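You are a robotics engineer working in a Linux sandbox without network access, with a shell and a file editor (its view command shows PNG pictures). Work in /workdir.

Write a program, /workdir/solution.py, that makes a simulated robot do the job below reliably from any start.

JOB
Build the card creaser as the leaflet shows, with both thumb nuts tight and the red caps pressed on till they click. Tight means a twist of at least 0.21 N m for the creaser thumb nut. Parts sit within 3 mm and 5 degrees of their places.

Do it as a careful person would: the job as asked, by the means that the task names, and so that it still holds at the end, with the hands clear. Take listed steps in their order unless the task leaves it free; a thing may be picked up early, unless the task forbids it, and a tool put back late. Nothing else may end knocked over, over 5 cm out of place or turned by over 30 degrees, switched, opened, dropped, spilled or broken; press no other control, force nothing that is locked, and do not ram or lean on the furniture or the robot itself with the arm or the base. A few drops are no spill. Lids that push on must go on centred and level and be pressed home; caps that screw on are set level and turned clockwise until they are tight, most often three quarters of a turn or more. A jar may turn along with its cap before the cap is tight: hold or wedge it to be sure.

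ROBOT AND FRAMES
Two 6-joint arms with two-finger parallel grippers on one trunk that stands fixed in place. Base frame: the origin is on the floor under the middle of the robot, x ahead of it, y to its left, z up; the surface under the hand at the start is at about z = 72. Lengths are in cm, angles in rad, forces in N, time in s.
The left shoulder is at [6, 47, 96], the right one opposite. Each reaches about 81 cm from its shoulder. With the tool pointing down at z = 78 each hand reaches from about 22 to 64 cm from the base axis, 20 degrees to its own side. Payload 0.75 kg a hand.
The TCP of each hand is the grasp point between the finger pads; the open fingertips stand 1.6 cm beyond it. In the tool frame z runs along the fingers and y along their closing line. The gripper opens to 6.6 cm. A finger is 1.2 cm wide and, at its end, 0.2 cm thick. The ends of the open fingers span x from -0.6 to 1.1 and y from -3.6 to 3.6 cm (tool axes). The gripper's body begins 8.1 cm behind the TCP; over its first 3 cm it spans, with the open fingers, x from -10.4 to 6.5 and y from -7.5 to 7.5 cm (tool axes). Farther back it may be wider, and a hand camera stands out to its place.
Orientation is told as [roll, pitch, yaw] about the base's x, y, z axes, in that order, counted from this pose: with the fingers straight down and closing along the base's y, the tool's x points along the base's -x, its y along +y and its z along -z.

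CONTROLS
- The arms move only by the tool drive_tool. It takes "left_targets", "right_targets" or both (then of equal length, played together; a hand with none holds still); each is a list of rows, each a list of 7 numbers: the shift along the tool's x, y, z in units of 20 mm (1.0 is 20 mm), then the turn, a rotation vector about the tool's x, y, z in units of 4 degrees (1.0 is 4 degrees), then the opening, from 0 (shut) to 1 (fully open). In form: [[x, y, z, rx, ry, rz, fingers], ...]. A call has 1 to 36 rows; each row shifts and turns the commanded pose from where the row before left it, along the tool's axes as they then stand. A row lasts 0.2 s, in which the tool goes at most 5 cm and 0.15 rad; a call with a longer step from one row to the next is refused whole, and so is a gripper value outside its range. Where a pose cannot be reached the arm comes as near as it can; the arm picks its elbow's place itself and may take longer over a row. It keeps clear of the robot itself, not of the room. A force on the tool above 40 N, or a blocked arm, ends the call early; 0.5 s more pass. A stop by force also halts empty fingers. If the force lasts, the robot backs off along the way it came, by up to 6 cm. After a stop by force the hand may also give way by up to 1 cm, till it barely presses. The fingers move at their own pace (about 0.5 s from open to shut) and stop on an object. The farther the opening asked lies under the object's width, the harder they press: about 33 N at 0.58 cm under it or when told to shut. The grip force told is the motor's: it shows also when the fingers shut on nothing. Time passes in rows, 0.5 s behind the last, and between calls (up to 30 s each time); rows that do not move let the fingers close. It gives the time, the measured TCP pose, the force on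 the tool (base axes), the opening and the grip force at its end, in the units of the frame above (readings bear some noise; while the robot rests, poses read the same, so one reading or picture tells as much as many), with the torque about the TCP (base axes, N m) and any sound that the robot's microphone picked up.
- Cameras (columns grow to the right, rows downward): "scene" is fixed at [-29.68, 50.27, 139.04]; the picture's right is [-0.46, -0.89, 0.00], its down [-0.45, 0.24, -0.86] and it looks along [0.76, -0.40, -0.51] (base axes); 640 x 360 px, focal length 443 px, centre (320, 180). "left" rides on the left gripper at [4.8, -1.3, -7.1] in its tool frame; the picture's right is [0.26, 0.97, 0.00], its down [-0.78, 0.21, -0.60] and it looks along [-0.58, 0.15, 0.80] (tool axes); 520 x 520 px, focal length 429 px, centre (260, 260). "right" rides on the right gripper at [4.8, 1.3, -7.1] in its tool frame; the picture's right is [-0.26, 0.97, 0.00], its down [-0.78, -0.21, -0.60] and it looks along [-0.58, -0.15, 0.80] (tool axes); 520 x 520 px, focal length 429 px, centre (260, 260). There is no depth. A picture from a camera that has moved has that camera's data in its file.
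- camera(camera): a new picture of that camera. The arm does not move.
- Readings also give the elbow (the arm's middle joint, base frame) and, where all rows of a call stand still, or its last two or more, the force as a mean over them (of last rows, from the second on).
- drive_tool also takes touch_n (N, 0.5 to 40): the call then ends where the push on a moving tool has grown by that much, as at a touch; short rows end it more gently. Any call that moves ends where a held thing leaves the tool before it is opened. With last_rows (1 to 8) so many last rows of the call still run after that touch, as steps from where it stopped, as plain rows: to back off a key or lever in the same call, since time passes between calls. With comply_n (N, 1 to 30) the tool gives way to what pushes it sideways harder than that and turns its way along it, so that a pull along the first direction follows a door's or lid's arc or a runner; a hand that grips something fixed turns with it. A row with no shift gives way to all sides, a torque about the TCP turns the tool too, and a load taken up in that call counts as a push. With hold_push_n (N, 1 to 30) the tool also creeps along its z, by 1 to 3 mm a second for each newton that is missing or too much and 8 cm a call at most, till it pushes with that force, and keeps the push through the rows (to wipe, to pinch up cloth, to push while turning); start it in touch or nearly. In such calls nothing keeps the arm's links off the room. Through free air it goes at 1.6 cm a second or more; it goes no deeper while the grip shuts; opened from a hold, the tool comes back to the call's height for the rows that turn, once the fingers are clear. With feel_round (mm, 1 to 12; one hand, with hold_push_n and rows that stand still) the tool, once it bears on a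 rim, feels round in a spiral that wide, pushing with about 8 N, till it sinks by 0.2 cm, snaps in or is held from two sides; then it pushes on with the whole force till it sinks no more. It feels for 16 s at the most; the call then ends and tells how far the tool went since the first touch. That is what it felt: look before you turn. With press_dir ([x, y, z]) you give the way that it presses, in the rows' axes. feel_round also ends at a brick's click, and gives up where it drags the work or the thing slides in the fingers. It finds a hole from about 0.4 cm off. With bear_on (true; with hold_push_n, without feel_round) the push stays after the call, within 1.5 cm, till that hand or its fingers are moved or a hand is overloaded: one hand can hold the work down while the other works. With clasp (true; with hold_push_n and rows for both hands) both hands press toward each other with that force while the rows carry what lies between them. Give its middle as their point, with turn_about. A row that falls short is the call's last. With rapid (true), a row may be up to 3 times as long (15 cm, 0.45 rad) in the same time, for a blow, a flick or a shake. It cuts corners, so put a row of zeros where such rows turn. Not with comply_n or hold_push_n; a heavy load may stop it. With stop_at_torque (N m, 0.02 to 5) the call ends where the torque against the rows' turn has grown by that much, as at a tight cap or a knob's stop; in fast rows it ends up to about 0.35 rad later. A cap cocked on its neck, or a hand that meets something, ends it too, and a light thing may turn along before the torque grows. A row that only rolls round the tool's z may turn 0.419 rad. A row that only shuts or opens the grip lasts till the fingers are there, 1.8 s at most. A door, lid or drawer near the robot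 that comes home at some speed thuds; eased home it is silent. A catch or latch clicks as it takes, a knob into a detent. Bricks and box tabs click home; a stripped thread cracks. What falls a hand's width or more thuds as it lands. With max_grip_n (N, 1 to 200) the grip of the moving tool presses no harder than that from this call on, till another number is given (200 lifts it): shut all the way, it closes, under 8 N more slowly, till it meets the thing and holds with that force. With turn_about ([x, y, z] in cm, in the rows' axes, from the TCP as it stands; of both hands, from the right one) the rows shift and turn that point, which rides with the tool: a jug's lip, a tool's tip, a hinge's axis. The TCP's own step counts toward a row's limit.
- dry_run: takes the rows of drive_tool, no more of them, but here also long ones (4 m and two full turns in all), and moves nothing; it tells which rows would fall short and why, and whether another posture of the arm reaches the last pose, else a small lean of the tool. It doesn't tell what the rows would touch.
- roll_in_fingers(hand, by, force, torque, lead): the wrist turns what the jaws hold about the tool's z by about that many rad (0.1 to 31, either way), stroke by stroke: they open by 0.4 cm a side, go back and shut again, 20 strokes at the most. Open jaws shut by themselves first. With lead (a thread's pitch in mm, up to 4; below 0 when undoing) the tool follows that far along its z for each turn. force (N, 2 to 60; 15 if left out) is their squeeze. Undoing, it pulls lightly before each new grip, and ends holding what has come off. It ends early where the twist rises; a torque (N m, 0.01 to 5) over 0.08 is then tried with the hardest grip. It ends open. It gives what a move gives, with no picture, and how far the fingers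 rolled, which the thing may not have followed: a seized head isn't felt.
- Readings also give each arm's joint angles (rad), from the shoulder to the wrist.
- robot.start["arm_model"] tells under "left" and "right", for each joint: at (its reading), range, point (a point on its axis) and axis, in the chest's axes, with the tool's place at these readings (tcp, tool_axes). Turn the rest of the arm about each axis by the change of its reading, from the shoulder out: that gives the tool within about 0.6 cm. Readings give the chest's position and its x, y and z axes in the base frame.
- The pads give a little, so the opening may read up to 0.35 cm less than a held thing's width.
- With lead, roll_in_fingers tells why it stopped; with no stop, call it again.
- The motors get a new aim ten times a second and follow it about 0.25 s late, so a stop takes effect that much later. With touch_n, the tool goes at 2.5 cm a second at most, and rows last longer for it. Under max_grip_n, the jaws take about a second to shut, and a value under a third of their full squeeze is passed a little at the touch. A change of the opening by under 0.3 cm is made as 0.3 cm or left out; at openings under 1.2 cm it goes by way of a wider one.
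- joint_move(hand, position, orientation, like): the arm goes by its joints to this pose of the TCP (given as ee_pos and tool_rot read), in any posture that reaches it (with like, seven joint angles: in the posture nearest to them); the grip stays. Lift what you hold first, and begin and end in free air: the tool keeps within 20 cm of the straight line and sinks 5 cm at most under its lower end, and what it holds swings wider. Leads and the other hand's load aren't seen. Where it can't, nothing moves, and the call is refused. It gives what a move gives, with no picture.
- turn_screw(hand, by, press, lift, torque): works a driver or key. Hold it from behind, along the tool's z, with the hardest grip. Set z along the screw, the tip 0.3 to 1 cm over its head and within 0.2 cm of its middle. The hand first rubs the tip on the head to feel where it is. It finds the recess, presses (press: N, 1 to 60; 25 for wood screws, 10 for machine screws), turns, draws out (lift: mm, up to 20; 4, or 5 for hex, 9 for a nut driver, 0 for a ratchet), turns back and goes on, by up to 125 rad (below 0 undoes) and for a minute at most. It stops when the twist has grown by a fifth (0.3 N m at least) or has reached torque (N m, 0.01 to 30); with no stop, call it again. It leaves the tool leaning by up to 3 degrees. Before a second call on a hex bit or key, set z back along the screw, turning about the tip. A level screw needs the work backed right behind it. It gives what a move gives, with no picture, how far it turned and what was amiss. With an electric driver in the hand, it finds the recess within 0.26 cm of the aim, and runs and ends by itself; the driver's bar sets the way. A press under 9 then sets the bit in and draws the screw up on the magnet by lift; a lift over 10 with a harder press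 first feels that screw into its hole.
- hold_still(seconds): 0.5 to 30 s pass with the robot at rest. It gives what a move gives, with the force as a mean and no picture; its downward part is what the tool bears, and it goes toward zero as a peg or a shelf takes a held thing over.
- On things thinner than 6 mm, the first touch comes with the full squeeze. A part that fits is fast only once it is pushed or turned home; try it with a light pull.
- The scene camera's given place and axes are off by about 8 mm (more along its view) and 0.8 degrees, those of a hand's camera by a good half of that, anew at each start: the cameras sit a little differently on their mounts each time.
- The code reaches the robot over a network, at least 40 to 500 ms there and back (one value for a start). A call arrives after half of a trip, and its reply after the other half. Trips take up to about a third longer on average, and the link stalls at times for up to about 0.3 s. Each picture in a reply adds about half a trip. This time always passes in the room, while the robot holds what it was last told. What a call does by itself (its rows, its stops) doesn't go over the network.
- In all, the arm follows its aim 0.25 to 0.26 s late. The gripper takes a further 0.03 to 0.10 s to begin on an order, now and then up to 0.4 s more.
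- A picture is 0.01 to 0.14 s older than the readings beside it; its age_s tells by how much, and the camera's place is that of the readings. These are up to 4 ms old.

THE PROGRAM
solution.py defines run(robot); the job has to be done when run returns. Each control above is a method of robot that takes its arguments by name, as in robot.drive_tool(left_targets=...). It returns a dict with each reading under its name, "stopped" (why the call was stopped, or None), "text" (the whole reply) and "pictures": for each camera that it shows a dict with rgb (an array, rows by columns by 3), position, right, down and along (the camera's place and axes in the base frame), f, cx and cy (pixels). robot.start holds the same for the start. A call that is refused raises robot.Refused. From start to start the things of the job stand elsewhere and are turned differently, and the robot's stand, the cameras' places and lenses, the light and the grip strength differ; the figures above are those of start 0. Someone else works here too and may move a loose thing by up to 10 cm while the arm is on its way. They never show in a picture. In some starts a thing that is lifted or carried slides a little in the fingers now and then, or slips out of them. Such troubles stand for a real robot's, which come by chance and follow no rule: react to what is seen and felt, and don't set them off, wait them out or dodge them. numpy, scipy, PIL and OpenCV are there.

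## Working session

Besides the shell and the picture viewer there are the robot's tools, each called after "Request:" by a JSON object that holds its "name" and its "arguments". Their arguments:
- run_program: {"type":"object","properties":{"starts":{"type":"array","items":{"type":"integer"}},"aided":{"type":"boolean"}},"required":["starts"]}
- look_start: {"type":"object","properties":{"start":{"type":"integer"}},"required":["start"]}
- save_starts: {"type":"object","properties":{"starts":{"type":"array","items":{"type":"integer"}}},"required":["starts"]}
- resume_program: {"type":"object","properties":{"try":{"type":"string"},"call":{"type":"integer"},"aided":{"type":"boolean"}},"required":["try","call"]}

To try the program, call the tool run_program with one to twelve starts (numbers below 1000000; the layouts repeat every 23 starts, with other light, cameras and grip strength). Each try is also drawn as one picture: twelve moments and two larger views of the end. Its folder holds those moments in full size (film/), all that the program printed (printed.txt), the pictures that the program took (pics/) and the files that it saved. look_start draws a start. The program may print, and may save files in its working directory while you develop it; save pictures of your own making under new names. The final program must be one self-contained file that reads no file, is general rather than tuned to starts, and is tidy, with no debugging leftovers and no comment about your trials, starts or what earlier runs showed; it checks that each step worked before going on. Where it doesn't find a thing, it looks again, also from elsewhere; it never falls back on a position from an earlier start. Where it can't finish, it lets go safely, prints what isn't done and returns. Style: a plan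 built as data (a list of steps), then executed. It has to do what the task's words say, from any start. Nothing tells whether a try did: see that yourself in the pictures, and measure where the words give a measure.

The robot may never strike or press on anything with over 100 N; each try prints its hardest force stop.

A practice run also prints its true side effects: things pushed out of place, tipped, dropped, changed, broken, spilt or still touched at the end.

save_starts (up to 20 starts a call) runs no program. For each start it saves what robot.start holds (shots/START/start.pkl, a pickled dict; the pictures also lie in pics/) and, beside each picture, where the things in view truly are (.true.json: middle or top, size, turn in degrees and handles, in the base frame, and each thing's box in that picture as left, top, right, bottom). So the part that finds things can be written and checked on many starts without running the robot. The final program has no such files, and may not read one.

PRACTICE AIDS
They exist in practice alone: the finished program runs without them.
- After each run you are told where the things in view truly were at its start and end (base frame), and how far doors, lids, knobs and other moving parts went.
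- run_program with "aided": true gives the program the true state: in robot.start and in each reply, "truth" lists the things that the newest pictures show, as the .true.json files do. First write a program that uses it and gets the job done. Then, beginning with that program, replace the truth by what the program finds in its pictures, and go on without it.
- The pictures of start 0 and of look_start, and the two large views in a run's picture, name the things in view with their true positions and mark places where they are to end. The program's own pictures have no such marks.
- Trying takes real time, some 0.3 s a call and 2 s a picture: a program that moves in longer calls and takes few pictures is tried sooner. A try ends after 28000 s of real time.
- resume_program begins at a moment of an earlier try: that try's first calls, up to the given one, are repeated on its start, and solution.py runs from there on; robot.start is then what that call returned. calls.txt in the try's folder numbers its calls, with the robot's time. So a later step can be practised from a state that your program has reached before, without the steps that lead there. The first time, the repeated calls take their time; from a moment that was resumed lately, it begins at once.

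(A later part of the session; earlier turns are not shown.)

```bash
cd /workdir && ls src && wc -l src/*.py && cat src/p_build.py
```

```text
a_geom.py
b_shapes.py
c_parts.py
d_links.py
d_room.py
e_arm.py
f_view.py
g_calibrate.py
h_find.py
i_plan.py
m_bench.py
n_handle.py
p_build.py
   109 src/a_geom.py
   121 src/b_shapes.py
    84 src/c_parts.py
    65 src/d_links.py
    91 src/d_room.py
   153 src/e_arm.py
   162 src/f_view.py
   100 src/g_calibrate.py
   196 src/h_find.py
   243 src/i_plan.py
   126 src/m_bench.py
   264 src/n_handle.py
   431 src/p_build.py
  2145 total


# ---------------------------------------------------------------- fitting parts

AXLE_MIDDLE, LAYER, ATTEMPTS = 3.9, 1.4, 9
AXLE_TOP = AXLE_MIDDLE + AXLE.height / 2
SEARCH = [0 * X] * 2 + [radius * turn(2.4 * k * Z) @ X for k, radius in enumerate(np.linspace(0.07, 0.22, 14))]
THREADED = (WHEEL, RING, SLEEVE)
NUT_GAP, THREAD_LEAD = 4.0, 0.125
TIGHT, BEARING, JOINT_DRAG = 0.21, 0.1, 0.06


@dataclass(eq=False)
class Step:
    """A part and its place in the base's frame.

    meets: the height at which its foot meets its hole, axle or post
    proud: how far above its place it comes to rest until it is fastened
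    fasten: the action that takes it home from there
    """
    name: str
    kind: Kind
    place: np.ndarray
    meets: float
    proud: float = 0.0
    fasten: str = None

    @property
    def side(self):
        return int(np.sign(self.place[1, 3]))

    def seat(self, base):
        entry = self.meets + self.kind.height / 2 - self.place[2, 3] - self.proud
        return Seat(base @ shifted(self.place, self.proud * Z), entry,
                    fall=entry - self.kind.height if self.kind in THREADED else 0)


class Builder(Handler):
    """Puts the creaser together.

    leans tells for each side how far the loose axle's tip stands off its place;
    placed is the part that has been let go at the present step's place.
    """

    def __init__(self, robot):
        super().__init__(robot)
        self.fitted, self.leans, self.placed = [], {1: 0 * X, -1: 0 * X}, None

    def place_of(self, step):
        """A step's place in the base's frame, with its axle's lean."""
        share = 1 if step.kind is AXLE else (step.meets == AXLE_TOP) * step.place[2, 3] / AXLE_TOP
        return shifted(step.place, share * self.leans.get(step.side, 0))

    def shape_with(self, steps):
        return functools.reduce(lambda shape, step: shape.joined(step.kind.shape, self.place_of(step)), steps, BASE)

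    def remodel(self):
        self.creaser.shape = self.shape_with(self.fitted)

    def landmarks(self):
        """The shape of what sits firmly in the creaser, and the things that may hide it."""
        loose = [step for step in self.fitted if step.meets == AXLE_TOP or step.kind is AXLE]
        return (self.shape_with([step for step in self.fitted if step not in loose]),
                [Part(step.kind, self.creaser.pose @ self.place_of(step)) for step in loose] + self.things(self.creaser, self.board))

    def sight_creaser(self, view):
        """The creaser's pose as an arm makes it out from where it is."""
        shape, others = self.landmarks()
        fit = fit_edges(shape, self.creaser.pose, [view], (10, 8) + FINE, (0.07, 0.07, 0.02, 0.001, 0.001, 0.004), others)
        trace("creaser", fit.support, fit.count, difference(fit.pose, self.creaser.pose), shape=shape, pose=fit.pose)  #DEV
        return fit

    def locate_creaser(self):
        """Finds the creaser anew, in case it has been moved."""
        middle, yaw = apply(self.creaser.pose, BASE_MIDDLE + 4 * Z), heading_of(self.creaser.pose)
        arm = min(self.arms.values(), key=lambda arm: (arm.held is not None, norm(middle - arm.links.shoulder)))
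        for swing in (0, 50, -50):
            view = self.look_at(arm, middle, swing, -15, 34)
            for guess in [self.creaser.pose, *base_guesses(view, yaw + np.arange(-0.6, 0.7, 0.15))[:6]]:
                fit = fit_edges(self.creaser.shape, levelled(guess, PLATE_Z), [view], (14, 12, 10, 8) + FINE,
                                (3, 3, 0.05, 0.003, 0.003, 0.2), self.things(self.creaser, self.board), 6)
                trace("locate", fit.support, fit.count, difference(fit.pose, self.creaser.pose), shape=self.creaser.shape, pose=fit.pose)  #DEV
                if fit.support > 0.5 and fit.count > 100:
                    self.creaser.pose = levelled(fit.pose, PLATE_Z)
                    return

    def sight_tip(self, side, view, base):
        """Measures an axle's lean: near the last known one or, failing that, anywhere within its play."""
        upright = base @ pose((0, side * AXLE_Y, AXLE_TOP - 1))
        for leans in ([self.leans[side]], [0 * X, *circle(0, 0.4, 0.3)[0], *circle(0, 0.8, 0.4)[0]]):
            fits = [fit_edges(PEG.shape, upright @ pose(lean), [view], (12, 8) + FINE, (0.3, 0.3, 0.01, 0.02, 0.02, 0.02),
                              [Thing(BASE, base)], spacing=3) for lean in leans]
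            worths = [fit.support * (fit.count > 20) + 0.4 * groove_match(PEG, fit.pose, [view]) for fit in fits]
            fit = fits[np.argmax(worths)]
            lean = apply(inverse(upright), fit.pose[:3, 3]) * (1, 1, 0)
            trace("tip", side, fit.support, fit.count, max(worths), lean[:2], shape=PEG.shape, pose=fit.pose)  #DEV
            if max(worths) > 0.85 and norm(lean) < 1.3:
                self.leans[side] = lean
                return True
        return False

    def sight_tips(self, view):
        """Measures both axles' lean against the base and its posts; gives the base's pose."""
        base = self.sight_creaser(view).pose
        for side in self.leans:
            self.sight_tip(side, view, base)
        self.remodel()
        return base

    def straighten_axles(self):
        """Pinches each leaning axle by its tip and stands it upright, so that the bridge's holes will find it."""
        middle, errors = apply(self.creaser.pose, (AXLE_TOP - 2) * Z), {1: 0 * X, -1: 0 * X}
        for _ in range(6):
            base = self.sight_tips(self.look_at(self.nearest_arm(middle), middle, 0, -10, 24))
            side = max(self.leans, key=lambda side: norm(self.leans[side]))
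            if norm(self.leans[side]) < 0.12:
                return
            place = base @ pose((0, side * AXLE_Y, AXLE_TOP - 1) + self.leans[side])
            picks = [(pick, arm) for arm in self.arms.values() for pick in pick_options(arm.links, PEG, place, self.things(), False)]
            if not picks:
                return
            pick, arm = min(picks, key=lambda option: option[0].cost)
            arm.opening = pick.gap
            self.travel(arm, arm.links.joints(shifted(pick.tool, HOVER * pick.back)), 2.0)
            arm.glide(pick.tool)
            arm.settle(pick.tool, 0.1, 0.2)
            arm.set_fingers(0)
            errors[side] = errors[side] + (0.7 * self.leans[side] if errors[side].any() else 1e-6)
            arm.settle(shifted(pick.tool, -base[:3, :3] @ (self.leans[side] + errors[side])), 0.04, 0.3)
            arm.set_fingers(pick.gap)
            arm.glide(shifted(arm.tool, HOVER * pick.back))
            self.leans[side] = 0 * X

    def clear_sight(self, arm, view):
        """The creaser's pose from the view or, if that shows too little of it, from where more will show."""
        fits, here, (shape, others) = [self.sight_creaser(view)], arm.tool, self.landmarks()
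        shifts = np.array([length * way + 2 * Z for length in (4.5, 9) for way in circle(0, 1, 0.75)[0]] + [6 * Z])
        asides = pose(here[:3, 3] + shifts, here[:3, :3])
        cost = posture_cost(arm.links, asides) + 0.15 * np.linalg.norm(shifts, axis=1)
        for share in (0.5, 1):
            cost += room_cost(clearance(shifted(asides, (share - 1) * shifts), arm.balls, self.things(arm.held)) - 1)
        others.remove(arm.held)
        for k, aside in enumerate(asides):
            points = visible_edges(shape, self.creaser.pose, view.moved(aside), others + [Part(arm.held.kind, aside @ arm.in_hand)], 4)[0]
            cost[k] -= min(len(points), 200) / 40
        for k in np.argsort(cost)[:min(np.isfinite(cost).sum(), 3)]:
            if fits[-1].count < 100 or fits[-1].support < 0.55:
                arm.glide(asides[k], 1.2)
                fits.append(self.sight_creaser(arm.look()))
                arm.glide(here, 1.2)
        fit = max(fits, key=lambda fit: fit.support ** 2 * min(fit.count, 100))
        if fit.count > 40 and fit.support < 0.4:
            raise Setback("the creaser isn't where it was")
        return fit.pose if fit.count > 40 else self.creaser.pose

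    @staticmethod
    def line_up(arm, place):
        """The tool's pose with the held part in a place, turned about its axis as little as need be."""
        held = arm.tool @ arm.in_hand
        if arm.held.shape.turned:
            place = pose(place[:3, 3], turn_onto(held[:3, 2], place[:3, 2]) @ held[:3, :3])
        elif place[:3, 0] @ held[:3, 0] < 0:
            place = spun(place, np.pi)
        return place @ inverse(arm.in_hand)

    def enter(self, arm, step, seat):
        """Starts the held part on its hole, axle or post with light pushes; gives the tool's pose with the part seated."""
        lean = self.creaser.pose[:3, :3] @ self.leans[step.side] if step.meets == AXLE_TOP else 0
        for k, offset in enumerate(SEARCH):
            if k % 4 == 3:
                self.measure_held(arm, arm.look())
            if k % 4 == 3 or k == 0:
                home = self.line_up(arm, seat.pose)
            aim = shifted(home, lean + offset + seat.entry * Z)
            if k == 0:
                arm.glide(shifted(aim, 0.8 * Z))
            arm.settle(shifted(aim, 0.3 * Z), 0.07, 0.17, 0.03 if step.kind.shape.turned else 0.007, 5)
            above = difference(arm.tool, aim)  #DEV
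            arm.touching = True
            arm.nudge(shifted(aim, -0.7 * Z), 0.2)
            trace("push", k, above[[0, 1, 2, 5]], difference(arm.tool, shifted(home, seat.entry * Z)), arm.force)  #DEV
            inside = aim[2, 3] - (0.48 if step.kind is BRIDGE else 0.35)
            if step.kind in (AXLE, GUIDE, BRIDGE) and inside < arm.tool[2, 3] < aim[2, 3] - 0.12:
                arm.press(4, sway=3.5)
                inside -= 0.15
                trace("swayed", difference(arm.tool, shifted(home, seat.entry * Z)), arm.force)  #DEV
            if arm.tool[2, 3] < inside:
                return home
            arm.nudge(shifted(aim, 0.5 * Z))
            arm.touching = False
        raise Setback(f"the {step.kind.name} didn't go on")

    @staticmethod
    def lower(arm, goal):
        """Slides the held part down in stages, working it loose where it sticks. What is threaded may slide on by itself."""
        kind, stalls = arm.held.kind, 0
        while (height := arm.tool[2, 3] - goal[2, 3]) > 0.3 and stalls < 3:
            arm.glide(shifted(goal, max(height - (0.8 if kind in (BRIDGE, GUIDE) else 2.2), 0) * Z), 0.5)
            trace("lowered", difference(arm.tool, goal), arm.force, stalls)  #DEV
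            if arm.tool[2, 3] - goal[2, 3] > max(height - 0.25, 0.3):
                stalls += 1
                arm.press(2 * stalls, sway=3.5)
                arm.press(-2 * stalls)
        if kind not in THREADED:
            if height > 0.45:
                raise Setback(f"the {kind.name} stuck on its way down")
            arm.press(3)
            trace("seated", difference(arm.tool, goal), arm.force)  #DEV
            arm.press(-3)
        arm.settle(shifted(goal, (arm.tool - goal)[2, 3] * Z), 0.07, 0.3, tries=2)

    def bring(self, step):
        """Moves a part for the step: to its place, or to a rest on the way there."""
        if not any(part.kind is step.kind for part in self.parts):
            self.search(step.kind, self.creaser.pose[:3, 3])
        if step.kind is BRIDGE:
            self.straighten_axles()
        parts = [part for part in self.parts if part.kind is step.kind]
        move = self.choose(parts, step.seat(self.creaser.pose))
        trace("==", step.name, move.cost, move.arm and move.arm.hand, move.pick and np.degrees(angle(move.pick.tool[:3, 2], -Z)), len(move.seats or ()))  #DEV
        hardship = move.pick.cost + self.misgiving(move.pick.tool) if np.isfinite(move.cost) else np.inf
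        if hardship > 2 * AWKWARD and any(self.shove(part, hardship - 1) for part in parts):
            return
        if not np.isfinite(move.cost):
            raise Setback(f"no {step.kind.name} was found that the arms can bring to its place")
        arm, part = move.arm, move.part
        self.take(move)
        seat, tool, drop, view = self.carry(arm, move.seats)
        if not seat.entry:
            return self.put_down(arm, seat, tool, drop)
        seat, self.placed, arm.snapped = step.seat(self.clear_sight(arm, view)), part, False
        try:
            home = self.enter(arm, step, seat)
            self.lower(arm, shifted(home, drop * Z))
        except Setback:
            arm.touching, self.placed = True, None if arm.held else part
            arm.glide(shifted(arm.tool, (tool[2, 3] + seat.entry + OVER_SEAT - arm.tool[2, 3]) * Z), 0.5)
            raise
        self.let_go(arm, home[2, 3] + max(seat.entry + 2.5, 6) - arm.tool[2, 3], open_gap(part.kind, 0.8))

    def confirm(self, step):
        """Sees that the part has come to its place, looking from other sides as long as there is doubt."""
        part, self.placed, middle = self.placed, None, apply(self.creaser.pose, step.place[:3, 3])
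        part.pose, part.score = self.creaser.pose @ step.place, 0
        for swing in (None, 0, 70, -70):
            view = self.busy_arm.look() if swing is None else self.look_at(self.nearest_arm(middle), middle, swing, 15, 22)
            base = self.sight_creaser(view)
            place, others = base.pose @ self.place_of(step), [Thing(self.creaser.shape, base.pose)]
            fits = [fit_edges(part.shape, shifted(place, height * Z), [view], (12, 8) + FINE, (0.2, 0.2, 0.3, 0.05, 0.05, 0.05), others)
                    for height in {0, step.proud}]
            fit = max(fits, key=lambda fit: fit.support)
            miss, colour = difference(fit.pose, place), colour_match(part.kind, fit.pose, [view], others)
            trace("check", fit.support, fit.count, fit.level, colour, miss, shape=part.shape, pose=fit.pose)  #DEV
            if fit.count > 40 and fit.support > 0.55 and fit.level > 0.3 and colour > 0.1 and norm(miss[:2]) < 0.5:
                part.pose, part.score = self.creaser.pose @ inverse(base.pose) @ fit.pose, fit.support
                if -0.3 < miss[2] < step.proud + 0.3:
                    break
        else:
            raise Setback(f"the {step.kind.name} hasn't come to its place")
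        if base.support > 0.6 and base.count > 130:
            self.creaser.pose = levelled(between(self.creaser.pose, base.pose, 3)[1], PLATE_Z)
        if step.kind in (AXLE, WHEEL, RING):
            self.sight_tip(step.side, view, base.pose)
        self.placed = part

    def sight_placed(self, arm):
        """Brings the placed part's position up to date as an arm makes it out from close by."""
        part = self.placed
        fit = fit_edges(part.shape, pose(part.centre), [arm.look()], (12, 8) + FINE, (0.3, 0.3, 0.3, 0.01, 0.01, 0.01), spacing=3)
        trace("placed", fit.support, fit.count, apply(inverse(self.creaser.pose), fit.pose[:3, 3]), shape=part.shape, pose=fit.pose)  #DEV
        if fit.support < 0.4:
            arm.glide(backed(arm.tool, HOVER))
            raise Setback(f"the {part.kind.name} is lost from sight")
        part.pose = fit.pose

    @staticmethod
    def stroke(arm, path, stride):
        """Grips the nut and turns it along a path, feeling its twist at every so many postures; gives these twists.

        Long strides end once the nut bears, short ones once it is amply tight, and all where the hand strays.
        """
        arm.set_fingers(0)
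        twists, arm.touching, places = [], True, arm.links.tool(path)[:, :3, 3]
        places += arm.tool[:3, 3] - places[0]
        for k in range(0, len(path) - 1, stride):
            arm.follow(path[k:k + stride + 1], 3.6)
            twists.append(arm.twist - JOINT_DRAG)
            strayed = norm(arm.tool[:3, 3] - places[k:k + stride + 1][-1])
            trace("twist", stride, arm.twist, arm.gap, strayed, arm.force)  #DEV
            if strayed > 0.35 or (twists[-1] > BEARING if stride > 1 else sum(twists[-2:]) > 2.9 * TIGHT):
                break
        arm.set_fingers(NUT_GAP)
        arm.touching = False
        arm.follow(np.vstack([arm.joints, path[:k + stride + 1][::-1]]), 3.8)
        return twists

    def tighten(self, step):
        """Screws the placed nut down stroke by stroke, and stops once it has withstood the twist that makes it tight."""
        nut, home = self.placed, apply(self.creaser.pose, step.place[:3, 3])
        cost, tools, arm = min(((*widest_stroke(arm.links, home - 0.45 * Z, NUT_GAP, self.things(nut)), arm)
                                for arm in self.arms.values()), key=lambda option: option[0])
        if not np.isfinite(cost):
            raise Setback("the nut can't be reached for turning")
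        turns, bears, margin, arm.opening = STROKE_STEP * len(tools) / (2 * np.pi), False, 0.3, NUT_GAP
        trace("stroke", arm.hand, cost, len(tools), np.degrees(angle(tools[0, :3, 2], -Z)))  #DEV
        tools = shifted(tools, -home - np.linspace(0, 1.3 * THREAD_LEAD * turns, len(tools))[:, None] * Z)
        self.travel(arm, arm.links.joints(backed(shifted(tools[0], nut.centre), 3)))
        arm.glide(shifted(tools[0], nut.centre))
        for _ in range(int(2 * step.proud / THREAD_LEAD / turns) + 10):
            self.sight_placed(arm)
            path, proud = arm.links.joints(shifted(tools, nut.centre)), nut.centre[2] - home[2]
            arm.settle(shifted(tools[0], nut.centre), 0.08, 0.15)
            twists = self.stroke(arm, path[:16], 1) if bears else self.stroke(arm, path, 9 if proud < 0.35 else 18)
            if bears and proud < 0.25 and sum(sorted(twists)[-2:]) > 2 * (1 + margin) * TIGHT:
                return arm.glide(backed(arm.tool, HOVER))
            bore, bears = bears, max(twists) > BEARING
            margin = max(margin - 0.15 * (bore and bears), 0)
        arm.glide(backed(arm.tool, HOVER))
        raise Setback("the nut doesn't get tight")

    def press_home(self, step):
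        """Presses on the placed cap with the shut fingertips, harder and harder till it clicks."""
        cap = self.placed
        if self.busy_arm.snapped:
            return
        top = cap.centre + CAP.height / 2 * Z
        headings, leans = (a.ravel() for a in np.meshgrid(np.radians(np.arange(0, 360, 15)), np.radians([0, 10, 20, 30, 40])))
        tools = pose(top + 0.5 * np.sin(leans)[:, None] * Z, facing(headings, leans)) @ pose(-FINGER_TIP - 0.5 * (leans > 0)[:, None] * X)
        room = room_cost(clearance(tools, gripper_balls(2.0), self.things(cap), 1))
        costs = {arm: posture_cost(arm.links, tools, shifted(tools, HOVER * Z)) + room + 2 * leans for arm in self.arms.values()}
        arm = min(costs, key=lambda arm: costs[arm].min())
        tool, arm.opening, arm.snapped = tools[costs[arm].argmin()], 2.0, False
        self.travel(arm, arm.links.joints(shifted(tool, 2.5 * Z)))
        self.sight_placed(arm)
        tool = shifted(tool, cap.centre + CAP.height / 2 * Z - top)
        arm.set_fingers(0)
        arm.glide(shifted(tool, 0.6 * Z))
        arm.settle(shifted(tool, 0.2 * Z), 0.08, 0.15)
        arm.touching, pushed = True, 0
        arm.nudge(shifted(tool, -0.2 * Z))
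        while not arm.snapped and pushed < 36 and arm.tool[2, 3] > tool[2, 3] - 0.6:
            arm.press(3)
            pushed += 3
            trace("press", pushed, difference(arm.tool, tool), arm.force)  #DEV
        stood = arm.tool[2, 3] > tool[2, 3] - 0.6
        arm.press(-pushed)
        self.let_go(arm, HOVER, 2.0)
        if not arm.snapped and not stood:
            raise Setback("the fingers slid off the cap")

    def make_way(self, steps):
        """Moves the parts that lie too awkwardly, or would once the creaser has grown, to better places."""
        for kind in sorted(LOOSE_KINDS, key=lambda kind: norm(kind.shape.half)):
            last = max(k for k, step in enumerate(steps) if step.kind is kind)
            later, self.tried = [Thing(self.shape_with(steps[:last]), self.creaser.pose)], []
            for _ in range(ATTEMPTS // 2):
                try:
                    self.recover()
                    if not any(self.ease(part, steps[last].seat(self.creaser.pose), later) for part in self.parts if part.kind is kind):
                        break
                except Setback as setback:
                    trace("setback", setback)  #DEV
                    self.locate_creaser()

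    def ease(self, part, seat, later):
        """Carries or pushes a part to where it will be easier to take, if that is worth it; tells whether it did."""
        cost = self.pick_cost(part.kind, part.pose, self.things(part) + later)
        if cost < AWKWARD:
            return False
        move = self.plan_move(part, [seat, *self.rests_for(part, later)], later)
        now = move.pick.cost if np.isfinite(move.cost) else np.inf
        trace("== ease", part.kind.name, cost, now, move.cost)  #DEV
        if now > AWKWARD and self.shove(part, min(now, cost, np.inf if part.kind is BRIDGE else 9) - 1, later):
            return True
        if now < cost - 0.8:
            self.take(move)
            self.put_down(move.arm, *self.carry(move.arm, move.seats)[:3])
        return now < cost - 0.8

    def carry_out(self, step):
        """Does a step, going back over it after each setback."""
        trouble, self.tried, self.placed = None, [], None
        for _ in range(ATTEMPTS):
            try:
                if trouble:
                    self.locate_creaser()
                if self.placed is None:
                    self.recover()
                    self.bring(step)
                if self.placed is not None:
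                    self.confirm(step)
                    if step.fasten:
                        getattr(self, step.fasten)(step)
                        self.confirm(replace(step, proud=0))
                    self.parts.remove(self.placed)
                    self.fitted.append(step)
                    return self.remodel()
                trouble = None
            except Setback as setback:
                trouble = setback
                trace("setback", setback)  #DEV
        raise trouble or Setback(f"the {step.kind.name} took too many moves")


def leaflet():
    """The steps of the job, in the leaflet's order."""
    sides, across = (("left", 1), ("right", -1)), turn(np.pi / 2 * Z)
    steps = [Step(f"{name} axle", AXLE, pose((0, side * AXLE_Y, AXLE_MIDDLE)), 0) for name, side in sides]
    for layer in range(5):
        steps += [Step(f"{kind.name} of layer {layer + 1}", kind, pose((0, side * (-1) ** layer * AXLE_Y, (layer + 0.5) * LAYER)), AXLE_TOP)
                  for kind, side in ((RING, -1), (WHEEL, 1))]
    steps += [Step(f"{name} sleeve", SLEEVE, pose((0, side * POST_Y, SLEEVE.height / 2)), POST_TOP) for name, side in sides]
    steps += [Step("bridge", BRIDGE, pose((0, 0, 7.6), across), POST_TOP)]
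    steps += [Step(f"{name} nut", NUT, pose((0, side * POST_Y, 8.9)), POST_TOP, 0.75, "tighten") for name, side in sides]
    steps += [Step(f"{name} cap", CAP, pose((0, side * AXLE_Y, 9.2)), AXLE_TOP, 0.15, "press_home") for name, side in sides]
    return steps + [Step("feed guide", GUIDE, pose((*SLOT, 2.68)), 0)]


def run(robot):
    steps, builder = leaflet(), Builder(robot)
    try:
        builder.take_stock(builder.survey())
        checkpoint(builder, "stock")  #DEV
        builder.make_way(steps)
        for step in steps:
            checkpoint(builder, len(builder.fitted))  #DEV
            builder.carry_out(step)
        print("The creaser is built.")
    except Setback as setback:
        print(f"Stopped because {setback}. Not done:", ", ".join(step.name for step in steps[len(builder.fitted):]))
    builder.withdraw()
```

```bash
cd /workdir && cat src/n_handle.py src/m_bench.py
```

```text
# ---------------------------------------------------------------- taking parts and putting them down

FINE = (6, 4, 3, 2, 1.5, 1, 1)
EASY, AWKWARD, DETOUR, FAIR = 3.3, 3.0, 2.0, 0.58


@dataclass
class Move:
    """Which arm takes which part in what way, and the seats that it may then bring it to."""
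    cost: float
    arm: Arm = None
    part: Part = None
    pick: Pick = None
    seats: list = None


class Handler(Bench):
    def __init__(self, robot):
        super().__init__(robot)
        self.tried = []

    def plan_move(self, part, seats, later=()):
        """The first move of the easiest way to get a part to the first seat, with rests at the others as needed.

        later are things that will have grown by the time of the next move; with them the first move ends at a rest.
        """
        kind, others, first = part.kind, self.things(part) + list(later), int(bool(later))
        usual = backed(grips(kind)[0], -min(kind.depth, 0.6))
        puts = {arm: np.array([seat_options(arm.links, kind, seat, usual, others)[0] for seat in seats]) for arm in self.arms.values()}
        takes = {arm: np.full(costs.shape, np.inf) for arm, costs in puts.items()}
        for arm, k in itertools.product(puts, range(1, len(seats))):
            for pick in pick_options(arm.links, kind, seats[k].pose, others, thorough=False):
                takes[arm][k, pick.grip] = pick.cost
        work = np.r_[0, np.full(len(seats) - 1, np.inf)]
        for _ in range(4):
            onward = {arm: (costs + work[:, None]).min(0) for arm, costs in puts.items()}
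            work[1:] = DETOUR + np.min([takes[arm] + onward[arm] for arm in puts], (0, 2))[1:]
        onward = {arm: (costs + work[:, None])[first:].min(0, initial=np.inf) for arm, costs in puts.items()}
        seats = [replace(seat, work_left=left) for seat, left in zip(seats[first:], work[first:]) if np.isfinite(left)]
        moves = [Move(pick.cost + onward[arm][pick.grip] + self.misgiving(pick.tool), arm, part, pick, seats)
                 for arm in puts for pick in pick_options(arm.links, kind, part.pose, self.things(part))]
        return min(moves, key=lambda move: move.cost, default=Move(np.inf))

    def misgiving(self, tool):
        """What speaks against a grip because ones like it have led to setbacks."""
        return 0.7 * sum(norm(difference(tool, tried) * (1, 1, 1, 5, 5, 5)) < 2.5 for tried in self.tried) ** 2

    def rests_for(self, part, later=()):
        return resting_places(part.kind, self.board, self.arms.values(), self.things(part) + list(later))

    def pick_cost(self, kind, place, things, thorough=True):
        return min([pick.cost for arm in self.arms.values() for pick in pick_options(arm.links, kind, place, things, thorough)],
                   default=np.inf)

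    def plan_shove(self, part, later):
        """The cost, the arm and the tool's pose for the shove that leaves a part easiest to take, and that shove."""
        others, options = self.things(part), [(np.inf,)]
        balls = part_balls(part.kind, pose())
        for shove in shoves(part, self.ground):
            sweep = shifted(between(part.pose, shove.place, 4)[1:], 0.8 * Z)
            if clearance(sweep, balls, self.things(self.board, *self.parts), 1).min() > 0.4:
                pushes = [(*best_shove_pose(arm.links, shove, part, others), arm) for arm in self.arms.values()]
                cost, tool, arm = min(pushes, key=lambda push: push[0])
                if np.isfinite(cost):
                    crowded = clearance(sweep, balls, self.things(part, self.board), 1).min() < 0.4
                    cost = 0.4 * cost + min(self.pick_cost(part.kind, shove.place, others + list(later)), 9) + 3 * crowded
                    options.append((cost + self.misgiving(tool), arm, tool, shove))
        return min(options, key=lambda option: option[0])

    def shove(self, part, than, later=()):
        """Pushes a part to where it is easier to take, if that costs less than so much; tells whether it did."""
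        cost, *plan = self.plan_shove(part, later)
        trace("shove", part.kind.name, cost, than)  #DEV
        if cost >= than:
            return False
        (arm, tool, shove), seen = plan, part.centre
        self.tried.append(tool)
        arm.opening = OPEN_GAP
        self.make_sure(arm, part, 0)
        if norm(part.centre - seen) < 1:
            tool, arm.opening, load = shifted(tool, part.centre - seen + 0.3 * shove.hooked * Z), 0, 5 * shove.hooked
            self.travel(arm, arm.links.joints(shifted(tool, HOVER * Z)), 2.0)
            arm.glide(shifted(tool, 0.6 * Z))
            arm.settle(tool, 0.1 if shove.hooked else 0.3, 0.1)
            part.pose, part.score = shove.place, 0
            arm.press(load)
            arm.glide(shifted(arm.tool, shove.way), 0.35)
            trace("shoved", shove.hooked, shove.way, difference(arm.tool, shifted(tool, shove.way)), arm.force)  #DEV
            arm.press(-load)
            arm.glide(shifted(arm.tool, HOVER * Z - 0.6 * unit(shove.way)))
        return True

    def choose(self, parts, seat):
        move = min((self.plan_move(part, [seat]) for part in parts), key=lambda move: move.cost, default=Move(np.inf))
        for part in parts:
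            if move.cost > EASY:
                move = min(move, self.plan_move(part, [seat, *self.rests_for(part)]), key=lambda move: move.cost)
        return move

    def examine(self, part, views, slack):
        """Brings a part's pose up to date from close views; a part that isn't there gets the score 0."""
        for shifts in ([0 * X], 0.4 * np.array([X, -X, Y, -Y])):
            found = fit_part(part.kind, [shifted(part.pose, shift) for shift in shifts], views, self.things(part), slack)
            trace("examine", part.kind.name, found.score, difference(found.pose, part.pose), shape=part.shape, pose=found.pose, start=part.pose)  #DEV
            if found.score > LIKELY:
                part.pose, part.score = found.pose, found.score
                return
        part.score = 0
        raise Setback(f"the {part.kind.name} isn't where it was")

    def make_sure(self, arm, part, swing):
        """Looks at a part from close by. In doubt it looks from a second side, and tries all ways in which it may lie."""
        views = [self.look_at(arm, part.centre, swing, 0, 21)]
        self.examine(part, views, 0.01)
        if part.score < FAIR or part.kind in (CAP, NUT):
            views.append(self.look_at(arm, part.centre, swing - np.copysign(70, swing), 10, 21))
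            starts = [part.pose] + [start for _, rotations in rests(part.kind) for rotation in rotations[::3]
                                    for start in ways_to_lie(part.kind, pose(part.centre, rotation), self.ground)]
            found = fit_part(part.kind, starts, views, self.things(part))
            trace("rethink", found.score, difference(found.pose, part.pose), shape=part.shape, pose=found.pose)  #DEV
            if angle(found.axis, part.axis) > 0.15 or norm(found.centre - part.centre) > 0.3:
                part.pose = found.pose
        return views

    def take(self, move):
        """Comes down on a part, looking as it goes; grips it and lifts it."""
        arm, part, pick = move.arm, move.part, move.pick
        part.pose, arm.opening = pick.frame, pick.gap
        self.tried.append(pick.tool)
        reach, (x, y) = part.centre - arm.links.shoulder, pick.tool[:2, 1]
        hold = apply(inverse(pick.frame) @ pick.tool, FINGER_TIP)

        def aim():
            moved = apply(part.pose, hold) - apply(pick.frame, hold)
            if norm(moved) > 1 or angle(part.axis, pick.frame[:3, 2]) > 0.2 or part.kind.shape.blocks and angle(part.pose[:3, 0], pick.frame[:3, 0]) > 0.1:
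                raise Setback(f"the {part.kind.name} lies otherwise than it seemed to")
            return shifted(pick.tool, moved)

        views = self.make_sure(arm, part, -np.degrees(np.arctan2(reach[0] * x + reach[1] * y, reach[0] * y - reach[1] * x)))
        self.travel(arm, arm.links.joints(shifted(aim(), HOVER * pick.back)), 2.0)
        self.examine(part, [*views, arm.look()], [3] * len(views) + [0.01])
        arm.glide(shifted(aim(), 0.7 * pick.back))
        arm.settle(aim(), 0.12, 0.1)
        trace("at pick", difference(arm.tool, aim()), arm.force)  #DEV
        arm.held, arm.in_hand = part, squared_up(inverse(arm.tool) @ part.pose)
        arm.set_fingers(0)
        trace("gripped", arm.gap, arm.reply[arm.hand + "_finger_force"], difference(arm.tool, pick.tool))  #DEV
        if abs(arm.gap - part.kind.width + 0.1) > 0.4:
            self.let_go(arm, HOVER, pick.gap)
            raise Setback(f"the {part.kind.name} wasn't gripped squarely")
        height = part.centre[2]
        for _ in range(2):
            if part.centre[2] < height + 3.3:
                arm.glide(shifted(arm.tool, (height + 4.2 - part.centre[2]) * Z), 0.6)
                self.measure_held(arm, arm.look())

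    def measure_held(self, arm, view):
        """Finds how the part sits in the fingers, where it may have slid down or swung round."""
        shape, expected = arm.held.shape, view.tool @ arm.in_hand
        fits = []
        for slide, swing in itertools.product(np.arange(0, 0.7 + shape.half[2] * 0.6, 0.5), (0, 0.3, -0.3)):
            swung = view.tool @ pose(FINGER_TIP, about(1, swing)) @ pose(-FINGER_TIP) @ arm.in_hand
            fit = fit_edges(shape, shifted(swung, -slide * Z), [view], (14, 10, 8) + FINE, (0.3, 0.1, 0.3, 0.04, 0.08, 0.04),
                            self.things(arm.held), axes=view.tool[:3, :3])
            groove = groove_match(AXLE, fit.pose, [view]) if arm.held.kind is AXLE else 0
            fits.append((fit.support * fit.count / (fit.count + 20) + 0.4 * groove - 0.16 * bool(slide or swing) - 0.05 * abs(swing), fit))
        fit = max(fits, key=lambda fit: fit[0])[1]
        trace("held", arm.gap, fit.support, fit.count, difference(inverse(view.tool) @ fit.pose, arm.in_hand), shape=arm.held.shape, pose=fit.pose, start=expected)  #DEV
        arm.in_hand, arm.held.pose = inverse(view.tool) @ fit.pose, fit.pose
        if abs(arm.gap - arm.held.kind.width + 0.1) > 0.4 or fit.support < 0.3:
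            raise Setback(f"the {arm.held.kind.name} isn't held as it should be")

    def carry(self, arm, seats):
        """Brings the held part over the seat that suits its grip best; gives that seat, the tool's pose there and the drop."""
        for _ in range(3):
            in_hand, options = arm.in_hand, []
            for seat in seats:
                cost, tools, drop = seat_options(arm.links, arm.held.kind, seat, inverse(in_hand)[None], self.things(arm.held))
                options.append((cost[0] + seat.work_left, seat, tools[0], drop[0]))
            cost, seat, tool, drop = min(options, key=lambda option: option[0])
            trace("seat", cost, seat.entry, seat.tip, drop, np.degrees(angle(tool[:3, 2], -Z)))  #DEV
            if not np.isfinite(cost):
                break
            self.travel(arm, arm.links.joints(shifted(tool, (seat.entry + OVER_SEAT) * Z)), 2.5)
            view = arm.look()
            self.measure_held(arm, view)
            if norm(difference(arm.in_hand, in_hand) * (1, 1, 1, 4, 4, 4)) < 0.5:
                return seat, tool @ in_hand @ inverse(arm.in_hand), drop, view
        raise Setback(f"the {arm.held.kind.name} can't be put anywhere as it is held")

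    def put_down(self, arm, seat, tool, drop):
        part = arm.held
        arm.glide(shifted(tool, (drop + 0.7) * Z))
        arm.settle(shifted(tool, (drop + 0.03) * Z), 0.3, 0.08, tries=3)
        trace("put", difference(arm.tool, tool), arm.force)  #DEV
        self.let_go(arm, HOVER, open_gap(part.kind, 0.8))
        part.pose = pose((*part.centre[:2], seat.pose[2, 3]), turn_onto(part.axis, seat.pose[:3, 2]) @ part.pose[:3, :3])

    def get_rid_of(self, arm):
        """Lays the held part on a free spot of the board: squarely if that can be done, else just as it is held."""
        part, seats = arm.held, self.rests_for(arm.held)
        try:
            return self.put_down(arm, *self.carry(arm, seats)[:3])
        except Setback:
            if arm.held is None:
                return
        headings, leans = (a.ravel() for a in np.meshgrid(np.radians(np.arange(0, 360, 30)), np.radians([0, 20, 40])))
        rotations = facing(headings, leans)
        depths = (arm.balls[:, 3] - (arm.balls[:, :3] @ np.swapaxes(rotations, 1, 2))[..., 2]).max(1)
        tools = np.concatenate([pose(np.c_[seat.pose[:2, 3] - (rotations @ arm.in_hand[:3, 3])[:, :2], BOARD_Z + 0.3 + depths], rotations)
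                                for seat in seats])
        cost = posture_cost(arm.links, tools, shifted(tools, HOVER * Z)) + room_cost(clearance(tools, arm.balls, self.things(part), 1))
        self.travel(arm, arm.links.joints(shifted(tools[cost.argmin()], HOVER * Z)), 2.0)
        arm.glide(tools[cost.argmin()])
        part.score = 0
        self.let_go(arm, HOVER, open_gap(part.kind))

    def let_go(self, arm, rise, gap):
        arm.held = None
        arm.set_fingers(gap)
        arm.touching = False
        arm.glide(shifted(arm.tool, rise * Z), 1.2)

    def search(self, kind, around):
        """Looks for missing parts of a kind: first round a point, then all over the board from two sides."""
        low, high = self.board.pose[:2, 3] + WORK_AREA
        everywhere = apply(self.board.pose, np.array(list(itertools.product((-7, 12), (-34, -12, 12, 34), [-1.6]))))
        rounds = [([(*around[:2], BOARD_Z)], (-45, 0, 45), np.maximum(low, around[:2] - 14), np.minimum(high, around[:2] + 14))]
        rounds += [(everywhere, (0,), low, high), (everywhere, (-50, 50), low, high)]
        for targets, swings, low, high in rounds:
            views = []
            for target, swing in itertools.product(targets, swings):
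                arm = self.nearest_arm(target)
                arm.opening = OPEN_GAP
                views.append(self.look_at(arm, target, swing, -15, 34))
            found = find_parts(kind, views, low, high, self.ground, self.things(), 1)
            trace("search", kind.name, [(round(p.score, 2), p.centre) for p in found])  #DEV
            self.parts += found
            if found:
                return

    def recover(self):
        """After a setback: puts down what is still held, and finds what isn't where it was."""
        for arm in self.arms.values():
            arm.touching = False
            if arm.held is not None:
                self.get_rid_of(arm)
        for part in [part for part in self.parts if part.score == 0]:
            self.parts.remove(part)
            self.search(part.kind, part.centre)

    def withdraw(self):
        """Lays down whatever is still held, and takes both hands clear of the work."""
        for arm in self.arms.values():
            arm.touching = False
            try:
                if arm.held is not None:
                    self.get_rid_of(arm)
                arm.opening = OPEN_GAP
                self.park(arm)
            except Setback as setback:
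                print(f"The {arm.hand} hand isn't back in its place because {setback}.")


# ---------------------------------------------------------------- looking about

AIM_PIXEL = np.array([0.0, -0.13, 1.0])
CALIBRATION_LOOKS = ((0, -25, 36), (0, 15, 24), (60, 25, 26), (110, -10, 30), (20, 35, 24), (-60, 25, 26),
                     (-110, -10, 26), (-20, -30, 22))
BACKDROP = Shape(blocks=[((30.5, -90, -3), (60, 11, 26)), ((26.5, 11, -3), (60, 48, 26)), ((21.8, 11, 11), (27, 35, 19.5)),
                         ((12, 48, -3), (60, 90, 26))])
WORK_AREA = np.array([(-17, -47), (23, 47)])
PLATFORM = Shape(blocks=[((-30, -90, 0), (19.2, 90, 81.7))])
ANYTHING = Shape(blocks=[((10, -90, 0), (100, 90, 86))])


class Bench:
    """The two arms, and what they know of the things before them."""

    def __init__(self, robot):
        self.arms = {hand: Arm(robot, hand) for hand in HANDS}
        self.fixed, self.parts, self.board, self.creaser = [Thing(ANYTHING, pose())], [], None, None
        self.base, self.sightings, self.parked, self.busy_arm = None, [], set(), None

    def things(self, *but):
        return [thing for thing in self.fixed + self.parts if thing not in but]

    @property
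    def ground(self):
        return [self.board, Thing(BASE, self.creaser.pose)]

    def nearest_arm(self, point):
        return min(self.arms.values(), key=lambda arm: norm(point - arm.links.shoulder))

    def travel(self, arm, goal, speed=3.0):
        """Takes an arm to a posture through free air, with the other one out of its way."""
        for other in self.arms.values():
            if other is not arm:
                self.park(other)
        self.parked.discard(arm)
        self.busy_arm = arm
        self.swing(arm, goal, speed)

    def swing(self, arm, goal, speed):
        path = free_path(arm.links, arm.joints, goal, arm.balls, self.things(arm.held))
        if path is None:
            raise Setback(f"the {arm.hand} arm found no free way")
        arm.follow(path, speed)

    def park(self, arm):
        if arm not in self.parked:
            side = np.sign(arm.links.shoulder[1])
            self.swing(arm, arm.links.joints(pose(arm.links.shoulder + (23, -3 * side, 8), facing(-0.2 * side, 0))), 3.5)
            self.parked.add(arm)

    def viewpoint(self, arm, target, swing, tilt, distance):
        """The posture, as near as can be to the wanted one, whose camera has the target in the picture's clear part.

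        swing is the heading counted from the way that the arm reaches.
        """
        swings, tilts, distances = (a.ravel() for a in np.meshgrid(
            swing + np.radians(np.arange(-90, 91, 15)), np.radians(np.arange(-40, 41, 10)), distance * np.array([1, 1.2, 1.45])))
        reach = target - arm.links.shoulder
        rotations = facing(np.arctan2(reach[1], reach[0]) + swings, tilts)
        aim = arm.mount[:3, 3] + distances[:, None] * (arm.mount[:3, :3] @ unit(AIM_PIXEL))
        tools = pose(target - (rotations @ aim[..., None])[..., 0], rotations)
        joints = arm.links.joints(tools)
        cost = 0.3 * arm.links.strain(joints) + (swings - swing) ** 2 + 3 * (tilts - tilt) ** 2 + 3 * np.log(distances / distance)
        for k in np.argsort(cost)[:np.isfinite(cost).sum()]:
            if clearance(tools[k:k + 1], arm.balls, self.things(arm.held))[0] > 2.5:
                return joints[k]
        raise Setback(f"the {arm.hand} arm can't get a look at {np.round(target)}")

    def look_at(self, arm, target, swing, tilt, distance):
        self.travel(arm, self.viewpoint(arm, np.asarray(target, float), np.radians(swing), np.radians(tilt), distance))
        return arm.look()

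    def sight(self, view):
        """Adds a picture to the calibration if it shows the base."""
        if self.base is None:
            guesses = base_guesses(view, np.radians(np.arange(0, 360, 10)))[:6]
        else:
            guesses = [self.base, *base_guesses(view, heading_of(self.base) + np.array([-0.1, 0, 0.1]))[:2]]
        seen = sight_base(view, guesses)
        if seen is not None:
            self.sightings.append((view, inverse(view.camera) @ seen))
            self.recalibrate(seen if self.base is None else self.base)

    def recalibrate(self, base, finger_reaches=()):
        self.base, misses = calibrate(list(self.arms.values()), self.sightings, base, finger_reaches)
        if misses.max() > 3 and len(misses) > 4:
            del self.sightings[misses.argmax()]
            self.recalibrate(self.base, finger_reaches)

    def survey(self):
        """Finds the base, calibrates each arm on it and takes pictures of all of the board."""
        views = []
        for hand in ("right", "left"):
            arm = self.arms[hand]
            side = np.sign(arm.links.shoulder[1])
            for x, y in itertools.product((43, 55, 32), (0, 18, -12, 35)):
                if self.base is None:
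                    self.sight(self.look_at(arm, (x, side * y, PLATE_Z), 0, -20, 42))
            if self.base is None:
                continue
            for look in CALIBRATION_LOOKS:
                views.append(self.look_at(arm, apply(self.base, BASE_MIDDLE + 2 * Z), *look))
                self.sight(views[-1])
            for x, y, swing in ((-7, 14, 0), (12, 12, 0), (12, 34, 0), (-7, 36, 0)):
                views.append(self.look_at(arm, apply(self.base, np.array([x, side * y, -1.6])), swing, -20, 36))
        self.recalibrate(self.base, (10, 7, 5, 3, 2, 1.5))
        plate = apply(self.base, face_points((-6, -8, 0), (2, 8, 0), 1))
        for view in views:
            view.refresh()
        for arm in self.arms.values():
            arm.grey = np.median(np.vstack([view.pick(view.image, view.project(plate))[view.shows(plate)]
                                            for view in views if view.arm is arm]), 0)
        return views

    def take_stock(self, views):
        low, high = self.base[:2, 3] + WORK_AREA
        self.board, self.creaser = Thing(BOARD, self.base), Thing(BASE, self.base)
        self.fixed = [self.board, self.creaser]
        rack = find_rack(views, low, high, self.fixed)
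        self.fixed += [Thing(RACK, rack), Thing(BACKDROP, self.base), Thing(PLATFORM, pose())]
        self.parts = [Part(AXLE, rack @ pose(place)) for place in AXLES_IN_RACK] + [Part(GUIDE, rack @ pose(GUIDE_IN_RACK))]
        for kind in LOOSE_KINDS:
            self.parts += find_parts(kind, views, low, high, self.ground, self.things(), kind.count)
```

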